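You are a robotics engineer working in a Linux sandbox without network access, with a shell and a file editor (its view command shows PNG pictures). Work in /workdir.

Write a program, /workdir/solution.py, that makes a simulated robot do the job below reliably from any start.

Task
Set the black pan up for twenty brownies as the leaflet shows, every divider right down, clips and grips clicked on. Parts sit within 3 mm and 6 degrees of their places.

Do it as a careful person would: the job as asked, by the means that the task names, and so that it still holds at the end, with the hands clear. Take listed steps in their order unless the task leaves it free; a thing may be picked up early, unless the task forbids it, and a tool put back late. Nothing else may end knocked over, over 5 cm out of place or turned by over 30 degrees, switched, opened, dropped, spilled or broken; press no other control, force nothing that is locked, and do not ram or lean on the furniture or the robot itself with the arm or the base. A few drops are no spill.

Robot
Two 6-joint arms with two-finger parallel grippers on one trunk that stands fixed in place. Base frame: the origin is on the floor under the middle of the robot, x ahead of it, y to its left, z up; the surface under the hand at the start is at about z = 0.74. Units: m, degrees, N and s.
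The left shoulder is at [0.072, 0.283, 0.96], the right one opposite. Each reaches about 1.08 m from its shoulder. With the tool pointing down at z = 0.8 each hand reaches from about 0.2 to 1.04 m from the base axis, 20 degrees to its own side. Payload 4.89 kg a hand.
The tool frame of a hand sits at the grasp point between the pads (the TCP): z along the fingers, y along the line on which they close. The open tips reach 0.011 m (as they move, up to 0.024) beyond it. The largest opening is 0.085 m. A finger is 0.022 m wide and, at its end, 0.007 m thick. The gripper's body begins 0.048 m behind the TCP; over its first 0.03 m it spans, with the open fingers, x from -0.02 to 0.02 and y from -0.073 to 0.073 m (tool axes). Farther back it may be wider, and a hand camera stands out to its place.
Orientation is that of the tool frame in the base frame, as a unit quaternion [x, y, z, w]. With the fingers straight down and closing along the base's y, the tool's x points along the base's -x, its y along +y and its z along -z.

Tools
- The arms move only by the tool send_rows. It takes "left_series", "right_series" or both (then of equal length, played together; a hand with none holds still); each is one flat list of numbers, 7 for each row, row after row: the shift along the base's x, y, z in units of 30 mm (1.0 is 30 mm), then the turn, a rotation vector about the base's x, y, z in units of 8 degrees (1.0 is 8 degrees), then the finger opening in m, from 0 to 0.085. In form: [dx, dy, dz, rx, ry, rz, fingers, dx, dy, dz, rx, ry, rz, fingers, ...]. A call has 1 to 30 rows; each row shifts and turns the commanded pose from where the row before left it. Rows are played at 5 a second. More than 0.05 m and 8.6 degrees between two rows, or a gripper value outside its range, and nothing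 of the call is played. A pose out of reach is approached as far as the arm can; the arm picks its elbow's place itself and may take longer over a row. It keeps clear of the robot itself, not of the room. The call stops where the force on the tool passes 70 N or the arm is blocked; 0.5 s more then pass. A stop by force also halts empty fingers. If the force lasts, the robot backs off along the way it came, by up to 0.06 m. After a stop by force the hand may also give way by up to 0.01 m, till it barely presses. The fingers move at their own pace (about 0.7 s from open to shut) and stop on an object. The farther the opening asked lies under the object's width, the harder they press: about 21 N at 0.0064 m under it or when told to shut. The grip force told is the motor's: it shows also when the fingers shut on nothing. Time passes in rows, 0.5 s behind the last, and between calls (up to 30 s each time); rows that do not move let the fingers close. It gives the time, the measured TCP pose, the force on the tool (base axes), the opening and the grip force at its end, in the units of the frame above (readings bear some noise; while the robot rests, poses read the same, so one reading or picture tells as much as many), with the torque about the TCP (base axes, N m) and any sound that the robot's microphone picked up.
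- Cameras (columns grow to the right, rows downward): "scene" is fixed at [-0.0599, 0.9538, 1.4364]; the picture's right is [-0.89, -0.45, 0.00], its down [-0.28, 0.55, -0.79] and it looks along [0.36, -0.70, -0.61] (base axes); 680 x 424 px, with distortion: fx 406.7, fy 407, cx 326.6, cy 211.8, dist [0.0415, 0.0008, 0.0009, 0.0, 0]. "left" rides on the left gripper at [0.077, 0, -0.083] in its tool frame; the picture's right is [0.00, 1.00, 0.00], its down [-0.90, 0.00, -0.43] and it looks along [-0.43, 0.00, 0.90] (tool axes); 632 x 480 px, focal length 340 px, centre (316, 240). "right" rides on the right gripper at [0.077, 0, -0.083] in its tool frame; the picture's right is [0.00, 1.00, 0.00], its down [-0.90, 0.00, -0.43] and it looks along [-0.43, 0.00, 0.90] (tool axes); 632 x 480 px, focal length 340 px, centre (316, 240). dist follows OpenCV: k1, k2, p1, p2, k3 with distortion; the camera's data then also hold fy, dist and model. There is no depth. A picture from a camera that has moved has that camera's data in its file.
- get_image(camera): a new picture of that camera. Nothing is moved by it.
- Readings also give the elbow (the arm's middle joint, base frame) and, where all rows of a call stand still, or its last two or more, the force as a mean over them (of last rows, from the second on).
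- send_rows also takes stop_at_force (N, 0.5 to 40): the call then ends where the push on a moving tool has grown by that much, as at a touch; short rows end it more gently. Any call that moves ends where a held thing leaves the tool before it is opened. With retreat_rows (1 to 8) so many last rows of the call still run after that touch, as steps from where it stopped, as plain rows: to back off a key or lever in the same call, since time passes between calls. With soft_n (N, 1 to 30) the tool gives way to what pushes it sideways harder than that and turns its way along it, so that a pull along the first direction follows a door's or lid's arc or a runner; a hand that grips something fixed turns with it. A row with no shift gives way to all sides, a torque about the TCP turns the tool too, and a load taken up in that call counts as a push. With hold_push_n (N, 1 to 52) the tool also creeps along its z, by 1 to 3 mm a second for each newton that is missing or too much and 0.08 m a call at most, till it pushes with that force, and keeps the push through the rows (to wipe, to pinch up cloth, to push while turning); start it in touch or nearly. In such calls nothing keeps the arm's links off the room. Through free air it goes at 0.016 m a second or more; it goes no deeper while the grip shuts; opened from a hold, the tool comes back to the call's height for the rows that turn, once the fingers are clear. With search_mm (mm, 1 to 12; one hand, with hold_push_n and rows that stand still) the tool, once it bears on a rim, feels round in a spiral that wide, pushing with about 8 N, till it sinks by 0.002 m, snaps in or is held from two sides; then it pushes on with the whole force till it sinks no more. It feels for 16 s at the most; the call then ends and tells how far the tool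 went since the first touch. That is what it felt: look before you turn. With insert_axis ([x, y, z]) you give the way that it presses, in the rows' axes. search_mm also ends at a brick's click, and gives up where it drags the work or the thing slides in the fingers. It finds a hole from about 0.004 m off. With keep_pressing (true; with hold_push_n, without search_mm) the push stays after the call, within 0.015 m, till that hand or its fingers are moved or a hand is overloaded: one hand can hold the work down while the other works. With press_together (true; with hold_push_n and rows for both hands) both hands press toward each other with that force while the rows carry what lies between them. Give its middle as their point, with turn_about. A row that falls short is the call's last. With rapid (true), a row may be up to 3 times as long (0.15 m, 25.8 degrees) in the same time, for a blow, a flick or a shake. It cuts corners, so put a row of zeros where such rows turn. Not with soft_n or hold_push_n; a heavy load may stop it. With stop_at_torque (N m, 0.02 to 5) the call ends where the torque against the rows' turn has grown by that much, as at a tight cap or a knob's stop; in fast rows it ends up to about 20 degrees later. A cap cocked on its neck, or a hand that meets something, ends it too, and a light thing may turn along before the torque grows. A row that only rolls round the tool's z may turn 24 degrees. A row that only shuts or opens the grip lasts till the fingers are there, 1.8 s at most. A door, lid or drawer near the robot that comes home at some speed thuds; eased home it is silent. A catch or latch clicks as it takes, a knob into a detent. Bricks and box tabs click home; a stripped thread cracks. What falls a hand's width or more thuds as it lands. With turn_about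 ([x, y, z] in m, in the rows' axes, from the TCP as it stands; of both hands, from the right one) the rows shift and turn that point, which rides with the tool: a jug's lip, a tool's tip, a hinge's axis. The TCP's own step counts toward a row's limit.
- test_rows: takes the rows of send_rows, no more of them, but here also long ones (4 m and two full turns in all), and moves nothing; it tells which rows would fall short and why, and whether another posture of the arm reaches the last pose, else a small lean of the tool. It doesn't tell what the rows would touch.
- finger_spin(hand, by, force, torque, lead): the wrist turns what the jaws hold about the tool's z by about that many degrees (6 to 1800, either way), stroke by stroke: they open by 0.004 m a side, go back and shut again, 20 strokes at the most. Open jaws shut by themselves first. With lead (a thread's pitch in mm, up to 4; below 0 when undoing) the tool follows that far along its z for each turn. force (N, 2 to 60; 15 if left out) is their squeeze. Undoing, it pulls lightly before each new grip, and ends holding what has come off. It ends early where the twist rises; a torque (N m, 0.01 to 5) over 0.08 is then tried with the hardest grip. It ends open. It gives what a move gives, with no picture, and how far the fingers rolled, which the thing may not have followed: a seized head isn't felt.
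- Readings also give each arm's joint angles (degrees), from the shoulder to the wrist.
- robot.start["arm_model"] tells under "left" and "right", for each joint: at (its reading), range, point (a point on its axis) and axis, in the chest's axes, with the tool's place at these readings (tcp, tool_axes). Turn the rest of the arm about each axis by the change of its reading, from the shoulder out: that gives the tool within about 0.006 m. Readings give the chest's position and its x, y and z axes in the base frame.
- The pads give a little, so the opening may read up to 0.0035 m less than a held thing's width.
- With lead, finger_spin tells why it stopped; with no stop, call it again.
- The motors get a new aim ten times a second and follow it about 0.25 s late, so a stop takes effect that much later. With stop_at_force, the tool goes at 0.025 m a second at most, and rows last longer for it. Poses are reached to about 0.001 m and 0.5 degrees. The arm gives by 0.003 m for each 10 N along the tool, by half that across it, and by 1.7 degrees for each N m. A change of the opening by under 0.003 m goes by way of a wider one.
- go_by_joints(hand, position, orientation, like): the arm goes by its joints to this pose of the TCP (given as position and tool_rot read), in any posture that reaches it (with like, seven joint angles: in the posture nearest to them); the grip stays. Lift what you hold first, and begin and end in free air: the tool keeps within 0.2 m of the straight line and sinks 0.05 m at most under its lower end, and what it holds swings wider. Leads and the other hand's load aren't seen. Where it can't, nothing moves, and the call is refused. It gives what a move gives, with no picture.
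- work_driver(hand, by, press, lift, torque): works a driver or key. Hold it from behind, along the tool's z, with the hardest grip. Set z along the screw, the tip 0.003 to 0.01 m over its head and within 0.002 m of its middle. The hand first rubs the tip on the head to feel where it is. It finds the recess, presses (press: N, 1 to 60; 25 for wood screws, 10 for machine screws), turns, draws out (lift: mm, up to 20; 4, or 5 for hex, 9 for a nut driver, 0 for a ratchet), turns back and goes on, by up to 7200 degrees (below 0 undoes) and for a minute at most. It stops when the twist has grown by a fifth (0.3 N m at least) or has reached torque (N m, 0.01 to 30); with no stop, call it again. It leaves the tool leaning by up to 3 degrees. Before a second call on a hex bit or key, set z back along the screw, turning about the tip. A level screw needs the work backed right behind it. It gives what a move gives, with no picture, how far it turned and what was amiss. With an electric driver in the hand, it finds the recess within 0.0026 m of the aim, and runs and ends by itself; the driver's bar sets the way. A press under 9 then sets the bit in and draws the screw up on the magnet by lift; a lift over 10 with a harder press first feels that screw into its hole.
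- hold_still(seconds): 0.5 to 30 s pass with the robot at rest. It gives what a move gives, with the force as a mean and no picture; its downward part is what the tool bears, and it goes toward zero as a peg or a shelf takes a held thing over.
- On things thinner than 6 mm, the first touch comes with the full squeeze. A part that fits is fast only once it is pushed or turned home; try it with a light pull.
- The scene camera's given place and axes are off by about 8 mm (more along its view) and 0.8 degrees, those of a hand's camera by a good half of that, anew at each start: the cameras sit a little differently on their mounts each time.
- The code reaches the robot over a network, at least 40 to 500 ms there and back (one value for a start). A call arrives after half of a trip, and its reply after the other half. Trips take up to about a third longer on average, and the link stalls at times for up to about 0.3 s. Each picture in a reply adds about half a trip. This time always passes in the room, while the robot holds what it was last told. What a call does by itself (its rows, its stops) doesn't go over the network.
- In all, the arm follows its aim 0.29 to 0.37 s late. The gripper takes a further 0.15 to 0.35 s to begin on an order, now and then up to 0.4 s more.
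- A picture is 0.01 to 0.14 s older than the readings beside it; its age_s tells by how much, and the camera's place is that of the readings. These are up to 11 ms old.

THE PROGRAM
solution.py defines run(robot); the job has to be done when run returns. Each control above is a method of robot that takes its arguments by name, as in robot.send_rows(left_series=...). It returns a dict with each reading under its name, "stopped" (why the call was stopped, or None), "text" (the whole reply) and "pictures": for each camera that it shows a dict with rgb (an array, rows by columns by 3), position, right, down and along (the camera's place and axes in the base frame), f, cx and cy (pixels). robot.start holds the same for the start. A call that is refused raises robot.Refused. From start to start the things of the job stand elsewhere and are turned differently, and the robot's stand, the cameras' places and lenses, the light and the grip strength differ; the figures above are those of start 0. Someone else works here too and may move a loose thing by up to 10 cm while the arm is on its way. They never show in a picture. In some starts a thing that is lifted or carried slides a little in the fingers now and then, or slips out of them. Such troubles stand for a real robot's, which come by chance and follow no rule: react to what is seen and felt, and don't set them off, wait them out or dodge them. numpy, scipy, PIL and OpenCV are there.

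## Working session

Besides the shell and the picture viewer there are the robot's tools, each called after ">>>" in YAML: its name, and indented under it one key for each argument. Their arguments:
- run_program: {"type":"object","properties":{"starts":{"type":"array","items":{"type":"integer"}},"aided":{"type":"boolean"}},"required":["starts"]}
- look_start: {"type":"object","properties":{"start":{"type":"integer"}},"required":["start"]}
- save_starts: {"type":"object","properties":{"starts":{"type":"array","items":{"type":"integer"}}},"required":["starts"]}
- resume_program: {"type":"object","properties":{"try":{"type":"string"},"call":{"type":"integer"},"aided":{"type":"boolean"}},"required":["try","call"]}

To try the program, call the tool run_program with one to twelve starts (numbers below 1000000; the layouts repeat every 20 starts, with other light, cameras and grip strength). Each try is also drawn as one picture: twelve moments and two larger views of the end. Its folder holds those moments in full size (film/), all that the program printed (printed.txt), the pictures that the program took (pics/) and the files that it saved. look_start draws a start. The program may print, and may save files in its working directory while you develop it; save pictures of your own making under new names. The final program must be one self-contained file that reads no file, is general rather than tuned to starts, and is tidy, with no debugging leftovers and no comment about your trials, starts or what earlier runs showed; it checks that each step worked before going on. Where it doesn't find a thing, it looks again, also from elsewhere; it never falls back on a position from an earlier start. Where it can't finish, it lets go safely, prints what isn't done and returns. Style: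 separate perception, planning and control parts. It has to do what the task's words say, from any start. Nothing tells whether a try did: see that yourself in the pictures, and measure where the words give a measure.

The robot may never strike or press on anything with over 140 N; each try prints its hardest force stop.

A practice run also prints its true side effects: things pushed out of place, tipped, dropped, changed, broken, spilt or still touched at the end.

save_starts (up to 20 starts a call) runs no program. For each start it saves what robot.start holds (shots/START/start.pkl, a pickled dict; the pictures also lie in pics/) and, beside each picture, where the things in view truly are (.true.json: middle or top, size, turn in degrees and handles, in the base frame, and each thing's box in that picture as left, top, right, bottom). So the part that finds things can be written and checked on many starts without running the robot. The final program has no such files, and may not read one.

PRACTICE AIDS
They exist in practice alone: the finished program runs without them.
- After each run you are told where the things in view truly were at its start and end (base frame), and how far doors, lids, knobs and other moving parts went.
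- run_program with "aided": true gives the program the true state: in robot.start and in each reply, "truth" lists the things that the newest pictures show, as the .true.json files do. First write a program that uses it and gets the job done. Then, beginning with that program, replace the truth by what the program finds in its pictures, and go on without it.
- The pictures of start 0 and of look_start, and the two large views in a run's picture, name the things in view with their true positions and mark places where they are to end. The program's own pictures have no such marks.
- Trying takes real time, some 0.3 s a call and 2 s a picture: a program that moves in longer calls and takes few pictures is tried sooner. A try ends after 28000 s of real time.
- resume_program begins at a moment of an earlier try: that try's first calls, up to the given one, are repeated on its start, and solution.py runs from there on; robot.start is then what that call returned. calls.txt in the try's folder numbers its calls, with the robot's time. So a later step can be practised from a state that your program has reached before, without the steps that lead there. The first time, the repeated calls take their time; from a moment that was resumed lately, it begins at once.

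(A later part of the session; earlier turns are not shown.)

```bash
cd /workdir; python3 - <<'EOF'
import cv2, numpy as np
L = [('605', n) for n in (60, 63, 64, 65, 68, 69)] + [('609', n) for n in (72, 74, 75)]
ims = []
for s, n in L:
    im = cv2.imread(f'runs/051_start{s}/{n:03d}.png')[::-1, ::-1]; im = (255 * (im / 255.) ** 0.75).astype(np.uint8).copy()
    cv2.putText(im, f'{s}/{n}', (250, 14), 0, 0.5, (255, 0, 0), 1); ims.append(im)
cv2.imwrite('dev/v.png', np.vstack([np.hstack(ims[i:i + 3]) for i in range(0, 9, 3)]))
EOF
ls runs/051_start609/film; grep -n "STOPPED" runs/051*/log.txt | cut -c1-200
```

```text
00_0s.png
01_72s.png
02_126s.png
03_196s.png
04_308s.png
05_492s.png
06_800s.png
07_998s.png
08_1246s.png
09_1536s.png
10_1915s.png
11_2302s.png
runs/051_start601/log.txt:381:1262.9     STOPPED left stopped in row 2 (left hand): the held thing left the tool; the commanded pose is now the measured one
runs/051_start602/log.txt:485:1303.2     STOPPED left stopped in row 1 (left hand): the held thing left the tool; the commanded pose is now the measured one
runs/051_start609/log.txt:153: 472.9     STOPPED right stopped in row 14 (right hand): the arm was blocked (hand on something outside); the commanded pose is now the measured one
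runs/051_start609/log.txt:155: 475.0     STOPPED right stopped in row 3 (right hand): the arm was blocked (hand on something outside); the commanded pose is now the measured one
runs/051_start609/log.txt:163: 492.1     STOPPED right stopped in row 15 (right hand): the force on the tool passed its limit at 70 N (the readings are from after the stop); the commanded pose is now 
runs/051_start609/log.txt:164: 493.8     STOPPED right stopped in row 1 (right hand): the arm was blocked; the commanded pose is now the measured one
runs/051_start609/log.txt:166: 496.0     STOPPED right stopped in row 3 (right hand): the arm was blocked (hand on something outside); the commanded pose is now the measured one
```

View /workdir/dev/v.png

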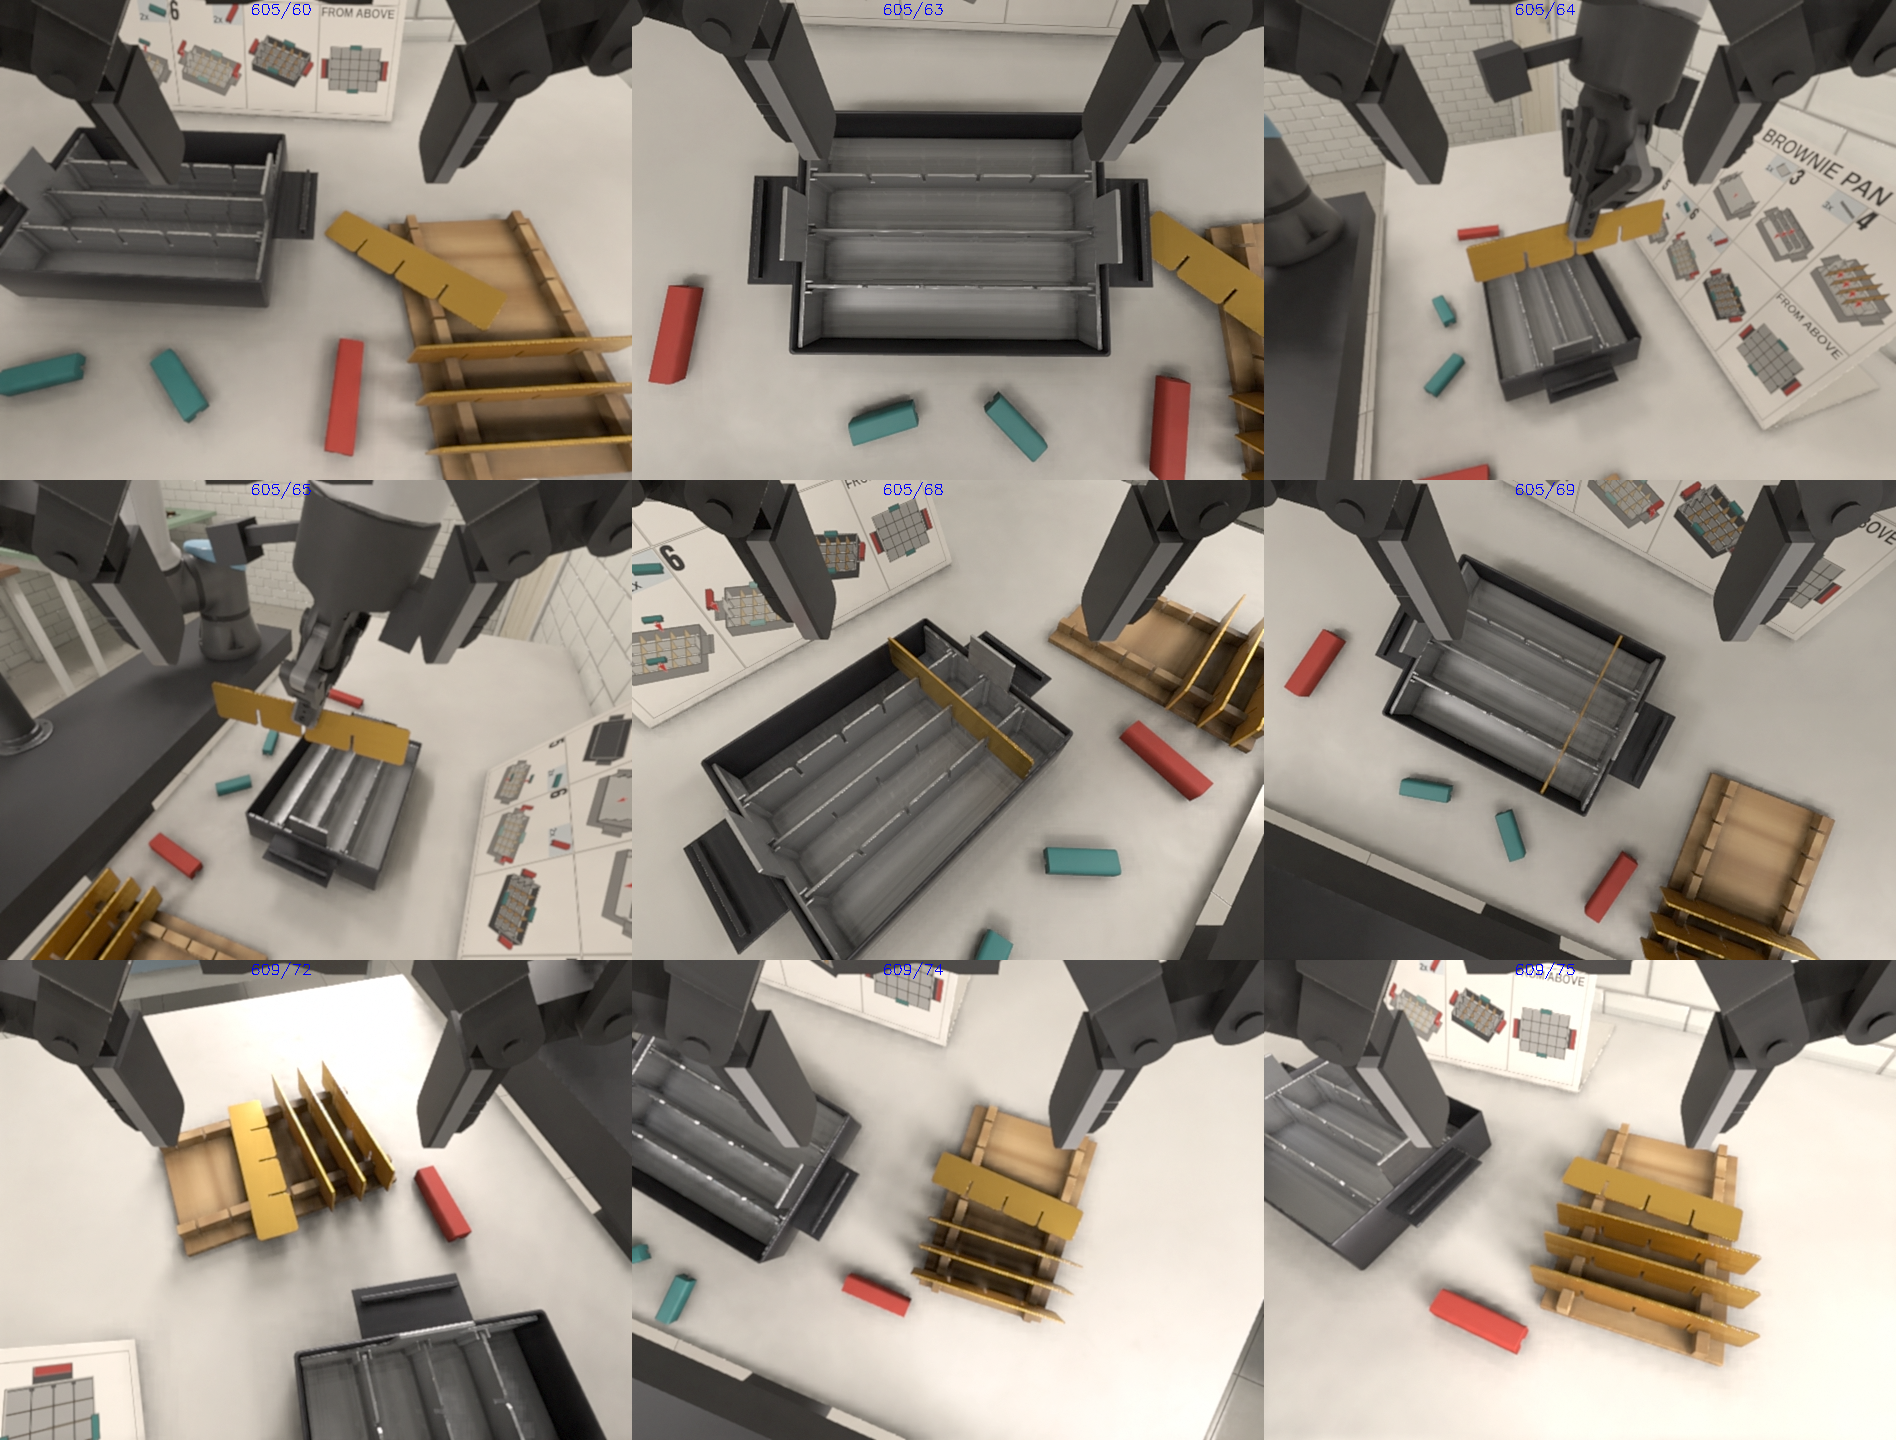

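```bash
cd /workdir; wc -l src/*.py; ls runs | tail -30; cat src/a_geometry.py
```

```text
  314 src/a_geometry.py
  480 src/b_perception.py
  368 src/c_planning.py
  193 src/d_control.py
  481 src/e_job.py
 1836 total
045_start317
046_start418
046_start419
046_start420
046_start421
046_start422
046_start423
047_start422
048_start504
048_start505
048_start506
048_start507
048_start508
048_start509
048_start510
048_start511
049_start509
050_start509
051_start600
051_start601
051_start602
051_start603
051_start604
051_start605
051_start606
051_start607
051_start608
051_start609
051_start610
051_start611
"""Sets the divided brownie pan up: insert, long and short dividers, rim clips, handle grips.

Parts of this file: geometry, perception, planning, control, and the job that ties them together.
Poses are 4 x 4 matrices in the base frame; lengths are metres and angles degrees.
"""
import functools
import itertools

import cv2
import numpy as np
from scipy.spatial.transform import Rotation

# ======================================================================================
# Geometry
# ======================================================================================

MM = 0.001
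TABLE_Z, TABLE_NEAR_EDGE = 0.74, 0.18
HANDS = ('left', 'right')


def pose(x=0.0, y=0.0, z=0.0, yaw=0.0, pitch=0.0, roll=0.0):
    result = np.eye(4)
    result[:3, :3] = Rotation.from_euler('ZYX', [yaw, pitch, roll], degrees=True).as_matrix()
    result[:3, 3] = x, y, z
    return result


def twist(step):
    """The pose of a shift step[:3] and a rotation vector step[3:] (radians)."""
    result = np.eye(4)
    result[:3, :3] = Rotation.from_rotvec(step[3:]).as_matrix()
    result[:3, 3] = step[:3]
    return result


def untwist(frame):
    return np.r_[frame[:3, 3], Rotation.from_matrix(frame[:3, :3]).as_rotvec()]


def inverse(frame):
    result = np.eye(4)
    result[:3, :3] = frame[:3, :3].T
    result[:3, 3] = -frame[:3, 3] @ frame[:3, :3]
    return result


def apply(frame, points):
    return np.asarray(points) @ frame[:3, :3].T + frame[:3, 3]


def raised(frame, height):
    return pose(z=height) @ frame


def heading(frame):
    return np.degrees(np.arctan2(frame[1, 0], frame[0, 0]))


def tilt(frame):
    return np.degrees(np.arccos(np.clip(frame[2, 2], -1, 1)))


def standing(frame):
    return tilt(frame) < 0.5 and abs(frame[2, 3] - TABLE_Z) < 0.5 * MM


def distance(a, b):
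    return np.linalg.norm(a[:3, 3] - b[:3, 3])


def angle(a, b):
    return np.degrees(np.linalg.norm(untwist(inverse(a) @ b)[3:]))


def wrap(degrees, period=360.0):
    return (degrees + period / 2) % period - period / 2


HALF_TURN = pose(yaw=180)
FINGERS_DOWN = pose(pitch=180)


def box(x0, x1, y0, y1, z0, z1):
    """Low and high corner of a box that is given in millimetres."""
    return np.sort(np.array([[x0, y0, z0], [x1, y1, z1]]) * MM, axis=0)


def corners(boxes):
    pick = np.array(list(itertools.product((0, 1), repeat=3)))
    return boxes[:, pick, np.arange(3)]


def lowest(boxes, frame):
    return apply(frame, corners(boxes))[..., 2].min()


def box_edges(boxes):
    pairs = [(a, a | bit) for a in range(8) for bit in (1, 2, 4) if not a & bit]
    return corners(boxes)[:, pairs].reshape(-1, 2, 3)


def sample(segments, spacing):
    """Points along the segments, and the unit direction at each."""
    points, directions = [], []
    for start, end in segments:
        length = np.linalg.norm(end - start)
        count = max(1, round(length / spacing))
        points.append(start + np.outer((np.arange(count) + 0.5) / count, end - start))
        directions.append(np.tile((end - start) / length, (count, 1)))
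    return np.vstack(points), np.vstack(directions)


def path(*points):
    """Segments through points that are given in millimetres."""
    points = np.array(points) * MM
    return list(zip(points[:-1], points[1:]))


def first_hit(origin, rays, boxes):
    """For each ray, the multiple of it at which it first meets one of the boxes."""
    steps = (boxes[None] - origin) / np.where(np.abs(rays) < 1e-12, 1e-12, rays)[:, None, None, :]
    enter, leave = steps.min(2).max(2), steps.max(2).min(2)
    return np.where((enter < leave) & (leave > 0), enter, np.inf).min(1)


class Shape:
    """A thing as boxes in its own frame: origin under its middle, x along it, z up.

    outline: the edges that show from any side above it; patches: points that show its colour;
    slits: points in its notches or its groove, each between two points on the metal or plastic beside it.
    """

    def __init__(self, name, colour, boxes, outline, patches, slits=(), spacing=4 * MM, upright_edges=True):
        self.name, self.colour, self.boxes = name, colour, np.array(boxes)
        edges = box_edges(self.boxes)
        lengths = np.abs(edges[:, 1] - edges[:, 0])
        keep = (lengths.max(1) > 6 * MM) & (upright_edges | (lengths[:, 2] == 0))
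        self.points, self.directions = sample(edges[keep], spacing)
        self.lines = np.concatenate([edges, outline])
        self.outline = sample(outline, sum(np.linalg.norm(b - a) for a, b in outline) / 64)
        self.patches, self.slits = np.array(patches) * MM, np.array(slits) * MM
        self.corners = corners(self.boxes).reshape(-1, 3)
        self.low, self.high = self.corners.min(0), self.corners.max(0)
        self.middle, self.size = (self.low + self.high) / 2, self.high - self.low


def pan_shape():
    boxes, outline = [box(-123.7, 123.7, -97.7, 97.7, 4.5, 7)], []
    for s in (1, -1):
        boxes += [box(-123.7, 123.7, 94.7 * s, 97.7 * s, 4.5, 56.2), box(120.7 * s, 123.7 * s, -97.7, 97.7, 4.5, 56.2),
                  box(123.7 * s, 163.6 * s, -45.1, 45.1, 45.6, 47.6), box(150.8 * s, 154 * s, -40, 40, 47.6, 55.5)]
        outline += path((124 * s, 45, 47), (164 * s, 45, 47), (164 * s, -45, 47), (124 * s, -45, 47))
        outline += path((124, 45 * s, 56), (124, 98 * s, 56), (-124, 98 * s, 56), (-124, 45 * s, 56))
    patches = [(x, y, 45) for x in (-110, -50, 50, 110) for y in (-92, 92)]
    patches += [(x, y, 47) for x in (-145, -132, 132, 145) for y in (-25, 25)]
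    return Shape('pan', 'black', boxes, outline, patches, upright_edges=False)


def insert_shape():
    boxes, outline = [box(-119, 119, -93, 93, 0, 3)], []
    for s in (1, -1):
        boxes += [box(116 * s, 119 * s, -93, 93, 0, 42), box(116 * s, 119 * s, -26, 26, 42, 80)]
        outline += path((-116, 93 * s, 2), (116, 93 * s, 2)) + path((118 * s, -26, 80), (118 * s, 26, 80))
        outline += path((118, 93 * s, 2), (118, 93 * s, 42), (118, 26 * s, 42))
        outline += path((-118, 93 * s, 2), (-118, 93 * s, 42), (-118, 26 * s, 42))
    return Shape('insert', 'steel', boxes, outline, [(x, y, 3) for x in (-80, -27, 27, 80) for y in (-65, 0, 65)])


def holder_shape():
    cuts = [-118] + [y + side for y in HOLDER_ROWS for side in (-2, 2)] + [118]
    boxes = [box(-80, 80, -118, 118, 0, 8)]
    boxes += [box(53 * s, 63 * s, a, b, 8, 22) for s in (1, -1) for a, b in zip(cuts[::2], cuts[1::2])]
    outline = path((80, 118, 6), (-80, 118, 6), (-80, -118, 6), (80, -118, 6), (80, 118, 6))
    patches = [(x, y, 12) for x in (-65, 0, 65) for y in (-110, -50, 0, 50, 110)]
    return Shape('holder', 'wood', boxes, outline, patches)


def leaflet_shape():
    """The leaning board as a flight of steps; it is known by its lower row of panels and their drawings."""
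    def on_board(aside, up):
        return aside, -96.5 + up * np.sin(np.radians(27)), up * np.cos(np.radians(27))

    steps = [on_board(0, up) for up in range(0, 298, 33)]
    boxes = [box(-210, 210, low[1], 96.5, low[2], high[2]) for low, high in zip(steps, steps[1:])]
    lines = [[(-201, up), (201, up)] for up in (11, 146)] + [[(x, 11), (x, 146)] for x in np.linspace(-201, 201, 5)]
    lines.append([(113, 38), (185, 38), (185, 96), (113, 96), (113, 38)])
    outline = [segment for line in lines for segment in path(*(on_board(*point) for point in line))]
    patches = [on_board(x + dx, up + dz) for x, up in ((-152, 60), (-53, 60), (48, 76), (149, 67))
               for dx, dz in ((-28, 0), (28, 0), (0, 16), (0, -16))]
    return Shape('leaflet', 'ink', boxes, outline, patches, spacing=50 * MM)


def divider_shape(name, colour, half, notches, notched, whole):
    """A plate that is whole between the heights `whole` and has its notches between those of `notched`."""
    cuts = [-half] + [x + side for x in notches for side in (-1.5, 1.5)] + [half]
    boxes = [box(-half, half, -1, 1, *whole)] + [box(a, b, -1, 1, *notched) for a, b in zip(cuts[::2], cuts[1::2])]
    outline = path((-half, 0, 0), (half, 0, 0), (half, 0, 40), (-half, 0, 40), (-half, 0, 0))
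    patches = [(x * half, 0, z) for x in (-0.85, -0.4, 0.4, 0.85) for z in (10, 30)]
    slits = [[(x + side, 0, notched[0] + z) for side in (-5, 0, 5)] for x in notches for z in (5, 10, 15)]
    return Shape(name, colour, boxes, outline, patches, slits, spacing=3 * MM)


def block_shape(name, colour, half_length, half_width, height):
    """A clip or a grip; the narrower top box stands for its rounded shoulders."""
    x, y, z = half_length, half_width, height
    boxes = [box(-x, x, -y, y, 0, z - 2), box(-x, x, 2 - y, y - 2, z - 2, z)]
    outline = path((x, y, z / 2), (-x, y, z / 2), (-x, -y, z / 2), (x, -y, z / 2), (x, y, z / 2))
    stations = np.linspace(-0.8, 0.8, 5) * x
    slits = [[(along, side, 0) for side in (2.5 - y, 0, y - 2.5)] for along in stations]
    return Shape(name, colour, boxes, outline, [(along, 0, z / 2) for along in stations], slits, spacing=2 * MM)


LONG_ROWS, SHORT_ROWS, HOLDER_ROWS = (46, 0, -46), (-69, -23, 23, 69), range(-99, 100, 33)
PAN, INSERT, HOLDER, LEAFLET = pan_shape(), insert_shape(), holder_shape(), leaflet_shape()
LONG = divider_shape('long divider', 'steel', 115, SHORT_ROWS, (20, 40), (0, 20))
SHORT = divider_shape('short divider', 'brass', 92, sorted(LONG_ROWS), (0, 20), (20, 40))
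CLIP = block_shape('rim clip', 'teal', 29, 10, 16)
GRIP = block_shape('handle grip', 'red', 42, 11, 18)
DIVIDERS, BLOCKS = (LONG, SHORT), (CLIP, GRIP)


def tip_reach(opening):
    """How far the fingertips reach beyond the TCP; they swing back as they open."""
    return np.interp(opening, [0, 0.02, 0.04, 0.06, 0.085], [0.024, 0.0237, 0.0222, 0.0187, 0.011])


@functools.lru_cache(maxsize=256)
def gripper_boxes(opening):
    """Fingers, linkage, body, camera and wrist in the tool frame."""
    gap, tip = opening / MM / 2, tip_reach(opening) / MM
    boxes = [box(-38, 38, -45, 45, -135, -65), box(-55, 55, -55, 55, -300, -135), box(55, 105, -25, 25, -125, -85)]
    for s in (1, -1):
        boxes += [box(-11, 11, gap * s, (gap + 8) * s, tip - 8, tip),
                  box(-11, 11, gap * s, (gap + 14) * s, tip - 40, tip - 8),
                  box(-15, 15, gap * s, (gap + 32) * s, tip - 58, tip - 38),
                  box(-20, 20, (gap * 0.6 + 3) * s, (gap * 0.5 + 52) * s, -78, tip - 56)]
    return np.array(boxes)


def gap(boxes, frame, other_boxes, other_frame):
    """At least how far two sets of boxes are apart; below zero they overlap by that much."""
    ours, theirs = frame[:3, :3].T, other_frame[:3, :3].T
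    axes = np.vstack([ours, theirs, np.cross(ours[:, None], theirs[None]).reshape(-1, 3)])
    lengths = np.linalg.norm(axes, axis=1)
    axes = axes[lengths > 0.01] / lengths[lengths > 0.01, None]

    def spans(which, where):
        return apply(where, which.mean(1)) @ axes.T, (which[:, 1] - which[:, 0]) / 2 @ np.abs(axes @ where[:3, :3]).T

    (middles, halves), (other_middles, other_halves) = spans(boxes, frame), spans(other_boxes, other_frame)
    return (np.abs(middles[:, None] - other_middles) - halves[:, None] - other_halves).max(2).min()


def nearest_turn(frame, like):
    """All things here look the same after half a turn; gives the pose that is nearer to `like`."""
    return min(frame, frame @ HALF_TURN, key=lambda variant: angle(variant, like))


class Thing:
    """A thing in the room. `on` is the thing that it sits in and moves with; a lost one has to be looked for."""

    def __init__(self, shape):
        self.shape, self.pose, self.on, self.lost = shape, None, None, True
        self.searches, self.failed_grasps, self.nudges = 0, [], []

    @property
    def middle(self):
        return apply(self.pose, self.shape.middle)

    @property
    def known(self):
        return not self.lost and (self.on is None or self.on.known)


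class World:
    """Where the things are believed to be."""

    def __init__(self):
        shapes = [PAN, HOLDER, INSERT] + [LONG] * 3 + [SHORT] * 4 + [CLIP, GRIP] * 2 + [LEAFLET]
        self.things = [Thing(shape) for shape in shapes]
        self.pan, self.holder, self.insert, *_, self.leaflet = self.things
        self.worktop = None

    def note_worktop(self):
        """Takes the rectangle that the standing things span as a part of the table that is sure to be there."""
        points = np.vstack([apply(frame, shape.corners) for shape, frame in self.others() if standing(frame)])
        self.worktop = points.min(0)[:2], points.max(0)[:2]

    def on_worktop(self, points):
        return (points[..., :2] > self.worktop[0]).all() and (points[..., :2] < self.worktop[1]).all()

    def put(self, thing, frame):
        for other in self.things:
            if other.on is thing:
                self.put(other, frame @ inverse(thing.pose) @ other.pose)
        thing.pose, thing.lost = frame, False

    def others(self, *without):
        return [(thing.shape, thing.pose) for thing in self.things if thing not in without and thing.known]

    def room(self, boxes, frame, *without):
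        """At least how far the boxes are from the things, up to 5 cm."""
        points = apply(frame, corners(boxes).reshape(-1, 3))
        low, high, result = points.min(0), points.max(0), 0.05
        for shape, where in self.others(*without):
            theirs = apply(where, shape.corners)
            if max((theirs.min(0) - high).max(), (low - theirs.max(0)).max()) < result:
                result = min(result, gap(boxes, frame, shape.boxes, where))
        return result

    def clearance(self, boxes, frame, *without):
        """Like `room`, but the table counts too."""
        return min(self.room(boxes, frame, *without), lowest(boxes, frame) - TABLE_Z)
```

```bash
cd /workdir; cat src/b_perception.py
```

```text
# ======================================================================================
# Perception
# ======================================================================================

CAMERA_TILT = 25.5
CAMERA_IN_TOOL = pose(0.077, 0, -0.083, pitch=-CAMERA_TILT) @ pose(yaw=90)
ORIENTATIONS = 8
HIDDEN_SLITS = 0.08
MIRRORED = 0.9
FROM_AFAR = (40, 30, 22, 16, 10, 6, 4, 3, 2, 2)


def freedom(x, y, z, roll, pitch, yaw):
    """How far a pose may be off along (mm) and about (degrees) its own axes."""
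    return np.r_[np.array([x, y, z]) * MM, np.radians([roll, pitch, yaw])]


STANDING = freedom(20, 20, 0.01, 0.005, 0.005, 20)
ANY_WAY = freedom(20, 20, 20, 20, 20, 20)
BARELY = freedom(0.7, 0.7, 0.3, 0.1, 0.1, 0.3)
IN_ITS_BASE = freedom(2, 2, 0.01, 0.005, 0.005, 1)
IN_THE_FINGERS = freedom(8, 0.7, 8, 1, 6, 0.5)
MOUNT_PLAY = freedom(4, 4, 4, 0.5, 0.5, 0.5)


def orientation(along):
    """Which of the orientations an edge has that runs this way in a picture."""
    return np.round(np.arctan2(along[..., 0], -along[..., 1]) * ORIENTATIONS / np.pi).astype(int) % ORIENTATIONS


class Camera:
    """What is learnt about one hand's camera: its seat on the mount and its colour of the table."""

    def __init__(self):
        self.mount = np.eye(4)
        self.white = None


class View:
    """One picture of a hand's camera, with the pose of the tool that took it."""

    def __init__(self, camera, picture, tcp, opening, other_hand):
        self.camera = camera
        self.focal = np.array([picture['f'], picture.get('fy', picture['f'])])
        self.centre = np.array([picture['cx'], picture['cy']]) - 0.5
        rgb = np.asarray(picture['rgb'], np.float32)
        if picture.get('dist') is not None:
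            matrix = np.array([[self.focal[0], 0, self.centre[0]], [0, self.focal[1], self.centre[1]], [0, 0, 1]])
            rgb = cv2.undistort(rgb, matrix, np.array(picture['dist'], float))
        axes = Rotation.from_matrix(np.array([picture['right'], picture['down'], picture['along']]).T)
        self.tool = pose(*tcp)
        self.tool[:3, :3] = axes.as_matrix() @ CAMERA_IN_TOOL[:3, :3].T
        self.size = np.array(rgb.shape[1::-1])
        self.blind = self._mask([(self.tool, gripper_boxes(opening)[3:]), other_hand])
        if camera.white is None:
            pixels = rgb[~self.blind]
            low, high = np.percentile(pixels.sum(1), (50, 85))
            camera.white = np.median(pixels[(pixels.sum(1) >= low) & (pixels.sum(1) <= high)], axis=0)
        self.rgb = cv2.GaussianBlur(rgb, (0, 0), 0.5) / camera.white
        self.familiar = np.zeros((ORIENTATIONS, *self.size[::-1]), np.uint8)
        self._signals, self._responses = {}, {}

    @property
    def eye(self):
        return self.tool @ CAMERA_IN_TOOL @ self.camera.mount

    def project(self, points):
        local = apply(inverse(self.eye), points)
        return local[..., :2] / np.maximum(local[..., 2:], 1e-3) * self.focal + self.centre, local[..., 2]

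    def rays(self, pixels):
        return np.c_[(pixels - self.centre) / self.focal, np.ones(len(pixels))] @ self.eye[:3, :3].T

    def shows(self, pixels, depths, border=4):
        inside = (depths > 0.02) & (pixels > border).all(-1) & (pixels < self.size - 1 - border).all(-1)
        return inside & ~self.at(self.blind, pixels)

    def at(self, image, pixels, *layer):
        index = np.clip(pixels + 0.5, 0, self.size - 1).astype(np.int32)
        return image[(*layer, index[..., 1], index[..., 0])]

    def _mask(self, bodies, margin=4):
        mask = np.zeros(self.size[::-1], np.uint8)
        for frame, boxes in bodies:
            for points in corners(boxes):
                pixels, depths = self.project(apply(frame, points))
                if (depths > 0.005).sum() >= 3:
                    cv2.fillConvexPoly(mask, cv2.convexHull(pixels[depths > 0.005].astype(np.int32)), 1)
        return cv2.dilate(mask, np.ones((2 * margin + 1,) * 2, np.uint8)) > 0

    def discount(self, others):
        """Keeps the edges of things whose places are known out of later searches."""
        self.familiar[:], self._responses = 0, {}
        for shape, frame in others:
            pixels, depths = self.project(apply(frame, shape.lines))
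            for ends in pixels[(depths > 0.02).all(1)]:
                for layer in orientation(ends[1] - ends[0]) + np.arange(-1, 2):
                    cv2.line(self.familiar[layer % ORIENTATIONS], *np.rint(ends).astype(int), 1, 4)

    def signal(self, colour):
        """An image that is high on things of this colour. Steel mirrors, so it has none of its own."""
        if colour not in self._signals:
            r, g, b = np.moveaxis(self.rgb, 2, 0)
            excess = {'teal': (g, r), 'red': (r, g), 'brass': (g, b), 'wood': (r, b)}
            if colour in excess:
                more, less = excess[colour]
                image = np.clip((more - less) / (more + less + 0.1) / 0.3, 0, 1)[..., None]
            else:
                image = 1 - self.rgb.mean(2, keepdims=True) if colour == 'black' else self.rgb
            self._signals[colour] = np.ascontiguousarray(image, np.float32)
        return self._signals[colour]

    def likeness(self, colour):
        """From 0 to 1, how much each pixel looks like the colour."""
        key = 'like ' + colour
        if key not in self._signals:
            r, g, b = np.moveaxis(cv2.GaussianBlur(self.rgb, (0, 0), 1.0), 2, 0)
            light = (r + g + b) / 3
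            grey = np.maximum(np.abs(r - b), np.abs(r - g)) / (light + 0.15) < 0.25
            wood = (r > 1.35 * b + 0.02) & (r < 1.75 * g)
            self._signals[key] = {
                'black': grey & (light < 0.45),
                'steel': np.maximum(grey, MIRRORED * wood) * (light > 0.22),
                'ink': light < 0.8 * cv2.dilate(light, np.ones((41, 41), np.uint8)),
                'teal': (g > 1.25 * r + 0.02) & (b > 1.15 * r),
                'red': (r > 1.6 * g + 0.03) & (b > 0.55 * g),
                'brass': (g > 1.5 * b + 0.02) & (r > g) & (r < 1.6 * g),
                'wood': wood,
            }[colour].astype(np.float32)
        return self._signals[key]

    def edge_strength(self, colour, reach, pixels, along):
        """From 0 to 1, how strongly edges that run `along` show within `reach` of the pixels."""
        if (colour, reach) not in self._responses:
            image = cv2.GaussianBlur(self.signal(colour), (0, 0), 0.8).reshape(*self.size[::-1], -1)
            gy, gx = np.gradient(image, axis=(0, 1))
            best = (gx ** 2 + gy ** 2).argmax(2)[..., None]
            gx, gy = (np.take_along_axis(g, best, 2)[..., 0] for g in (gx, gy))
            strength = np.clip(np.hypot(gx, gy) / (0.03 if colour in ('steel', 'ink') else 0.08), 0, 1) * ~self.blind
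            direction = np.arctan2(gy, gx)
            disc = cv2.getStructuringElement(cv2.MORPH_ELLIPSE, (2 * reach - 1,) * 2)
            layers = [strength * np.cos(direction - k * np.pi / ORIENTATIONS) ** 16 * (1 - 0.8 * self.familiar[k])
                      for k in range(ORIENTATIONS)]
            layers = [cv2.GaussianBlur(cv2.dilate(np.float32(layer), disc), (0, 0), reach / 2) for layer in layers]
            self._responses[colour, reach] = np.rint(255 * np.array(layers)).astype(np.uint8)
        return self.at(self._responses[colour, reach], pixels, orientation(along)) / np.float32(255)


def contour(view, shape, frame, others):
    """The points of the shape's edges at which, in this view, it ends against something else.

    Gives the points (shape's frame), their pixels, and the normals that point off the shape.
    """
    points = apply(frame, shape.points)
    pixels, depths = view.project(points)
    along = view.project(points + shape.directions @ frame[:3, :3].T * MM)[0] - pixels
    length = np.linalg.norm(along, axis=1)
    keep = view.shows(pixels, depths) & (length * depths > 0.3 * MM * view.focal[0])
    index, pixels, depths = np.flatnonzero(keep), pixels[keep], depths[keep]
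    normals = along[keep][:, ::-1] * [-1, 1] / length[keep, None]

    def depth(boxes, where, offset):
        rays = view.rays(pixels + offset * normals) @ where[:3, :3]
        return first_hit(apply(inverse(where), view.eye[:3, 3]), rays, boxes)

    plus, minus = depth(shape.boxes, frame, 0.1), depth(shape.boxes, frame, -0.1)
    normals = np.where((plus > minus)[:, None], normals, -normals)
    keep = (np.abs(np.minimum(plus, minus) - depths) < 2 * MM) & np.isinf(np.maximum(plus, minus))
    index, pixels, depths, normals = index[keep], pixels[keep], depths[keep], normals[keep]
    keep = np.isinf(depth(shape.boxes, frame, 2.0))
    for other, where in others:
        keep &= np.minimum(depth(other.boxes, where, 1.5), depth(other.boxes, where, -1.5)) > depths - 1.5 * MM
    return shape.points[index[keep]], pixels[keep], normals[keep]


def edge_offsets(view, colour, pixels, normals, reach):
    """How far along each normal the picture's edge lies (NaN for none); near and strong edges win."""
    step = 0.25
    offsets = np.arange(-reach - 1.25, reach + 1.3, step)
    sideways = normals[:, ::-1] * [-1, 1]
    profile = 0
    for shift in (-1.5, 0, 1.5):
        grid = (pixels[:, None] + offsets[:, None] * normals[:, None] + shift * sideways[:, None]).astype(np.float32)
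        values = cv2.remap(view.signal(colour), grid, None, cv2.INTER_CUBIC, borderMode=cv2.BORDER_REPLICATE)
        profile = profile + values.reshape(len(pixels), len(offsets), -1) / 3
    drop = profile[:, :-6] - profile[:, 6:]
    slope = np.sqrt((drop ** 2).mean(2)) if colour == 'steel' else np.maximum(drop[..., 0], 0)
    offsets = offsets[4:-4]
    before, here, after = slope[:, :-2], slope[:, 1:-1], slope[:, 2:]
    peak = (here >= before) & (here > after) & (here > (0.025 if colour == 'steel' else 0.06))
    merit = np.where(peak, np.sqrt(here) * np.exp(-(offsets / reach) ** 2), 0)
    rows, best = np.arange(len(pixels)), merit.argmax(1)
    a, b, c = before[rows, best], here[rows, best], after[rows, best]
    summit = offsets[best] + step / 2 * (a - c) / np.minimum(a - 2 * b + c, -1e-9)
    return np.where(merit[rows, best] > 0, summit, np.nan)


class Fit:
    """A fitted pose, the share of the expected edge points that show, their number, and its uncertainty."""

    def __init__(self, frame, support, count, spread):
        self.pose, self.support, self.count, self.spread = frame, support, count, spread

    def holds(self, support=0.6, count=30):
        return self.support >= support and self.count >= count


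def fit(views, shape, frame, play=STANDING, others=(), reaches=(8, 5, 3, 2, 2), calibrate=False):
    """Moves the shape till its contour lies on the pictures' edges.

    With `calibrate` the cameras' mounts are fitted along with it.
    """
    cameras = list({id(view.camera): view.camera for view in views}.values()) if calibrate else []
    prior = 1 / np.concatenate([play, [0.4]] + [MOUNT_PLAY] * len(cameras)) ** 2
    guess, swell, support, count, information = frame, 0.0, 0.0, 0, np.diag(prior)
    for reach in reaches:
        matches, count = [], 0
        for view in views:
            points, pixels, normals = contour(view, shape, frame, others)
            if len(points):
                offsets = edge_offsets(view, shape.colour, pixels + swell * normals, normals, reach) + swell
                found = np.isfinite(offsets)
                matches.append((view, points[found], (pixels + offsets[:, None] * normals)[found], normals[found]))
                count += len(points)
        if sum(len(match[1]) for match in matches) < 6:
            return Fit(guess, 0.0, count, play)
        for _ in range(4):
            rows, misses = [], []
            for view, points, targets, normals in matches:
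                local = apply(inverse(view.eye) @ frame, points)
                pull = normals * view.focal / local[:, 2:]
                pull = np.c_[pull, -(pull * local[:, :2]).sum(1) / local[:, 2]]
                on_shape = pull @ view.eye[:3, :3].T @ frame[:3, :3]
                on_mount = -np.c_[pull, np.cross(local, pull)]
                rows.append(np.hstack([on_shape, np.cross(points, on_shape), np.ones((len(points), 1))]
                                      + [on_mount * (camera is view.camera) for camera in cameras]))
                misses.append(((targets - view.project(apply(frame, points))[0]) * normals).sum(1) - swell)
            rows, misses = np.vstack(rows), np.concatenate(misses)
            weights = 0.5 / (1 + (misses / max(0.5, reach / 4)) ** 2)
            state = np.concatenate([untwist(inverse(guess) @ frame), [swell]] + [untwist(c.mount) for c in cameras])
            information = rows.T @ (rows * weights[:, None]) + np.diag(prior)
            step = np.linalg.solve(information, rows.T @ (weights * misses) - prior * state)
            frame, swell = frame @ twist(step[:6]), float(np.clip(swell + step[6], -1.2, 1.2))
            for camera, change in zip(cameras, step[7:].reshape(-1, 6)):
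                camera.mount = camera.mount @ twist(change)
        support = (np.abs(misses) < 1.2).sum() / count
    return Fit(frame, support, count, np.sqrt(np.diag(np.linalg.inv(information))[:6]))


def rate(views, shape, frames, reach):
    """For many poses at once, how well the shape's colour and outline show there (0 to 1)."""
    points, directions = shape.outline
    scores = []

    def project(view, chunk, model):
        relative = (inverse(view.eye) @ chunk).astype(np.float32)
        local = model.astype(np.float32) @ relative[:, :3, :3].transpose(0, 2, 1) + relative[:, None, :3, 3]
        pixels = local[..., :2] / np.maximum(local[..., 2:], 1e-3) * np.float32(view.focal) + np.float32(view.centre)
        return pixels, view.shows(pixels, local[..., 2])

    for chunk in np.array_split(frames, 1 + len(frames) // 3000):
        total = count = 0
        for view in views:
            pixels, seen = project(view, chunk, shape.patches)
            likeness = view.at(view.likeness(shape.colour), pixels)
            total, count = total + (likeness * seen).sum(1), count + seen.sum(1)
        score = (total + 0.2) / (count + 0.5)
        likely = score > 0.4
        total = count = 0
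        for view in views:
            pixels, seen = project(view, chunk[likely], points)
            along = project(view, chunk[likely], points + directions * 5 * MM)[0] - pixels
            strength = view.edge_strength(shape.colour, reach, pixels, along)
            total, count = total + (strength * seen).sum(1), count + seen.sum(1)
        score[likely] *= total / np.maximum(count + 4, 0.7 * len(points))
        scores.append(score * likely)
    return np.concatenate(scores)


def distinct(frames, scores, shape, number, apart, allowed=None):
    """The best-rated poses that differ from each other; half a turn makes no difference."""
    extent = np.diag(shape.size) / 2
    chosen = []
    for index in np.argsort(-scores)[:3000]:
        middle, axes = apply(frames[index], shape.middle), extent @ frames[index][:3, :3].T
        differences = (np.linalg.norm(middle - m) + np.linalg.norm([axes - a, axes + a], axis=2).min(0).max()
                       for _, m, a in chosen)
        if all(difference > apart for difference in differences) and (allowed is None or allowed(frames[index])):
            chosen.append((index, middle, axes))
            if len(chosen) == number:
                break
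    return frames[[index for index, _, _ in chosen]]


def climb(views, shape, frame, play, random):
    """Improves a pose by trying ever smaller changes. Gives the pose and its rating."""
    free = (play > freedom(1, 1, 1, 1, 1, 1)) * np.r_[[1.0] * 3, np.minimum(1 / shape.size.max() * 2, [40] * 3)]
    for reach, size in ((6, 6 * MM), (6, 4 * MM), (4, 3 * MM), (2, 2 * MM), (2, 1 * MM)):
        steps = random.normal(size=(40 * np.count_nonzero(free), 6)) * free * size
        steps[0] = 0
        changes = np.tile(np.eye(4), (len(steps), 1, 1))
        changes[:, :3, :3], changes[:, :3, 3] = Rotation.from_rotvec(steps[:, 3:]).as_matrix(), steps[:, :3]
        scores = rate(views, shape, frame @ changes, reach)
        frame = frame @ changes[scores.argmax()]
    return frame, scores.max()


def search(views, shape, frames, play=STANDING, others=(), number=8, allowed=None):
    """Looks for the shape at and near these poses. Gives (rating, fit) pairs, the best first."""
    if not len(frames):
        return []
    random, found = np.random.default_rng(0), []
    for frame in distinct(frames, rate(views, shape, frames, 6), shape, number, 0.02, allowed):
        frame, _ = climb(views, shape, frame, play, random)
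        result = fit(views, shape, frame, play, others, reaches=(4, 3, 2, 2))
        found.append((rate(views, shape, result.pose[None], 2)[0], result))
    return sorted(found, key=lambda pair: -pair[0] * pair[1].support)


def standing_poses(views, shape, centre, radius, turn=180):
    """Upright poses on the table round a place, wherever the views show some of the shape's colour."""
    size = shape.size.max()
    step = np.clip(size / 20, 5 * MM, 12 * MM)
    line = np.arange(-radius, radius + step / 2, step)
    places = np.stack(np.meshgrid(line + centre[0], line + centre[1], [TABLE_Z]), -1).reshape(-1, 3)
    likely = np.zeros(len(places), bool)
    for view in views:
        pixels, depths = view.project(places + [0, 0, shape.patches[:, 2].mean()])
        near = cv2.dilate(view.likeness(shape.colour), np.ones((5, 5), np.uint8))
        likely |= view.shows(pixels, depths) & (view.at(near, pixels) > 0) | (size > 0.1) & view.at(view.blind, pixels)
    turns = np.array([pose(yaw=yaw) for yaw in np.arange(0, turn, np.degrees(2 * step / size))])
    frames = np.tile(turns, (likely.sum(), 1, 1))
    frames[:, :3, 3] = np.repeat(places[likely], len(turns), axis=0)
    return frames


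def straight_edges(views, colour, centre, radius, number=60):
    """Straight edges in space near a place that several views agree on, as pairs of end points."""
    heights = TABLE_Z + np.arange(0, 0.12, 0.006)
    lows, highs = (grid.ravel() for grid in np.meshgrid(*[np.arange(len(heights))] * 2))
    shares = np.linspace(0.1, 0.9, 7)[:, None]
    found = []
    for source in views:
        image = np.clip(source.signal(colour).mean(2) * 170, 0, 255).astype(np.uint8)
        segments = cv2.createLineSegmentDetector().detect(image)[0]
        for ends in () if segments is None else segments.reshape(-1, 2, 2):
            length, rays, eye = np.linalg.norm(ends[1] - ends[0]), source.rays(ends), source.eye[:3, 3]
            known = source.at(source.familiar, ends[0] + (ends[1] - ends[0]) * shares, orientation(ends[1] - ends[0]))
            if length < 18 or rays[:, 2].max() > -0.2 or known.mean() > 0.7:
                continue
            first, last = (eye + np.outer(heights - eye[2], ray / ray[2]) for ray in rays)
            if np.linalg.norm((first[5] + last[5])[:2] / 2 - centre[:2]) > radius:
                continue
            points, score = first[lows, None] * (1 - shares) + last[highs, None] * shares, 0
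            for view in views:
                pixels, depths = view.project(points)
                strength = view.edge_strength(colour, 2, pixels, pixels[:, -1:] - pixels[:, :1])
                score = score + np.where(view.shows(pixels, depths), strength, 0.3).mean(1)
            best = (score - 0.01 * np.abs(lows - highs)).argmax()
            found.append((score[best] + length / 400, first[lows[best]], last[highs[best]]))
    return [ends for _, *ends in sorted(found, key=lambda edge: -edge[0])[:number]]


def fallen_poses(views, shape, centre, radius):
    """Poses of a part, lying any way round a place, that put one of its long edges on an edge in the views."""
    frames, rolls = [np.empty((0, 4, 4))], range(-40, 41, 4) if shape is INSERT else range(0, 360, 15)
    for ends in straight_edges(views, shape.colour, centre, radius + shape.size[0] / 4):
        for first, last in (ends, ends[::-1]) if shape is INSERT else (ends,):
            x, y, z = last - first
            line = pose(*(first + last) / 2, np.degrees(np.arctan2(y, x)), np.degrees(np.arctan2(-z, np.hypot(x, y))))
            slack = max(0.005, shape.size[0] - np.linalg.norm(last - first)) / 2
            rolled = np.array([line @ pose(roll=roll) for roll in rolls])
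            shifts = np.linspace(-slack, slack, 3 + int(slack / 0.006))
            frames += [rolled @ pose(shift, shape.high[1]) for shift in shifts]
    frames = np.concatenate(frames)
    return frames[np.linalg.norm(frames[:, :2, 3] - centre[:2], axis=1) < radius]


def slit_contrast(views, shape, frame):
    """How clearly the notches or the groove show where this pose has them; None if they face away."""
    contrasts = []
    for view in views:
        pixels, depths = view.project(apply(frame, shape.slits))
        to_eye = apply(inverse(frame), view.eye[:3, 3])
        facing = abs(to_eye[1]) if shape in DIVIDERS else -to_eye[2]
        seen = view.shows(pixels, depths).all(1) & view.at(view.likeness(shape.colour), pixels[:, ::2]).all(1)
        if facing > 0.3 * np.linalg.norm(to_eye) and seen.any():
            before, middle, after = np.log(view.at(view.rgb, pixels[seen]) + 0.05).transpose(1, 0, 2)
            ridge = np.abs(middle - (before + after) / 2) - np.abs(before - after) / 2
            contrasts.append(np.maximum(ridge, 0).mean())
    return np.mean(contrasts) if contrasts else None


def right_way_round(views, world, thing, frame):
    """Of the fits that fill about the same space, the one that rests best and has its slits where they show."""
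    shape, candidates = thing.shape, []
    for roll in (0, 180) if shape in DIVIDERS else (0, 90, 180, 270):
        rolled = frame @ pose(*shape.middle, roll=roll) @ pose(*-shape.middle)
        result = fit(views, shape, rolled, ANY_WAY, world.others(thing), reaches=(4, 3, 2, 2))
        contrast = slit_contrast(views, shape, result.pose)
        unrest = abs(world.clearance(shape.boxes, result.pose, thing)) / 0.025 if shape in BLOCKS else 0
        candidates.append(((HIDDEN_SLITS if contrast is None else contrast) + 0.5 * result.support - unrest, result))
    return max(candidates, key=lambda pair: pair[0])[1]


def best_fit(views, shape, frame, play, others):
    """The best fit near a pose that may be a centimetre off."""
    fits = [fit(views, shape, frame, play, others, reaches=(4, 3, 2, 2))]
    if fits[0].support < 0.85:
        fits += [fit(views, shape, frame, play, others, reaches=(12, 8, 5, 3, 2, 2))]
        fits += [result for _, result in search(views, shape, frame[None], play, others)]
    return max(fits, key=lambda result: result.support)


def recognise(views, world, thing, frames, play):
    """The fit, at or near one of these poses, at which the thing shows and can rest; None if there is none.

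    A clip or a grip may overlap what it rests on by the depth of its groove; the pan is unmistakable anywhere.
    """
    def rests(frame, slack=4 * MM):
        overlap = {CLIP: 9 * MM, GRIP: 9 * MM, PAN: np.inf}.get(thing.shape, 4 * MM)
        clearance = world.clearance(thing.shape.boxes, frame, thing)
        return frame[0, 3] > TABLE_NEAR_EDGE and -overlap - slack < clearance < 5 * MM + slack

    for rating, result in search(views, thing.shape, frames, play, world.others(thing), 10, rests):
        if rating > 0.2 and result.holds() and rests(result.pose, 0):
            return result
    return None


def standing_pose(views, world, thing, centre, radius):
    """The pose of a thing that stands on the table round a place; None if it doesn't show."""
    result = recognise(views, world, thing, standing_poses(views, thing.shape, centre, radius), STANDING)
    return result and result.pose


def any_pose(views, world, thing, centre, radius, likely=()):
    """The pose of a part that lies any way round a place; None if it doesn't show.

    One of the `likely` poses, or standing on the table, is preferred where it fits about as well.
    """
    shape, others = thing.shape, world.others(thing)
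    for view in views:
        view.discount(others)
    frames = np.concatenate([poses(views, shape, centre, radius) for poses in (fallen_poses, standing_poses)])
    result = recognise(views, world, thing, frames, ANY_WAY)
    if result is None:
        return None
    if shape is not INSERT:
        result = right_way_round(views, world, thing, result.pose)
    upright = pose(*result.pose[:2, 3], TABLE_Z, heading(result.pose))
    for frame, play in [(frame, BARELY) for frame in likely] + [(upright, STANDING)]:
        frame = nearest_turn(frame, result.pose)
        if distance(frame, result.pose) < 0.012 and angle(frame, result.pose) < 15:
            simple = fit(views, shape, frame, play, others, reaches=(3, 2, 2))
            if simple.support > result.support - 0.1:
                return simple.pose if play is STANDING else frame
    return raised(result.pose, max(0, TABLE_Z - lowest(shape.boxes, result.pose)))


def leaflet_pose(views):
    """Where the leaflet stands, facing the robot; None if it doesn't show."""
    frames = np.array([pose(x, y, TABLE_Z, yaw) for x, y, yaw in itertools.product(
        np.arange(0.55, 1.05, 0.015), np.arange(-0.25, 0.55, 0.015), np.arange(-114, -65, 6))])
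    random = np.random.default_rng(0)
    found = [climb(views, LEAFLET, frame, STANDING, random)
             for frame in distinct(frames, rate(views, LEAFLET, frames, 6), LEAFLET, 4, 0.04)]
    frame, rating = max(found, key=lambda pair: pair[1])
    return frame if rating > 0.45 else None


def brassiness(views, frame):
    """How much brass shows where a short divider at this pose would be."""
    shares = []
    for view in views:
        pixels, depths = view.project(apply(frame, SHORT.patches))
        shares += list(view.at(view.likeness('brass'), pixels)[view.shows(pixels, depths)])
    return np.mean(shares) if shares else 0.0
```

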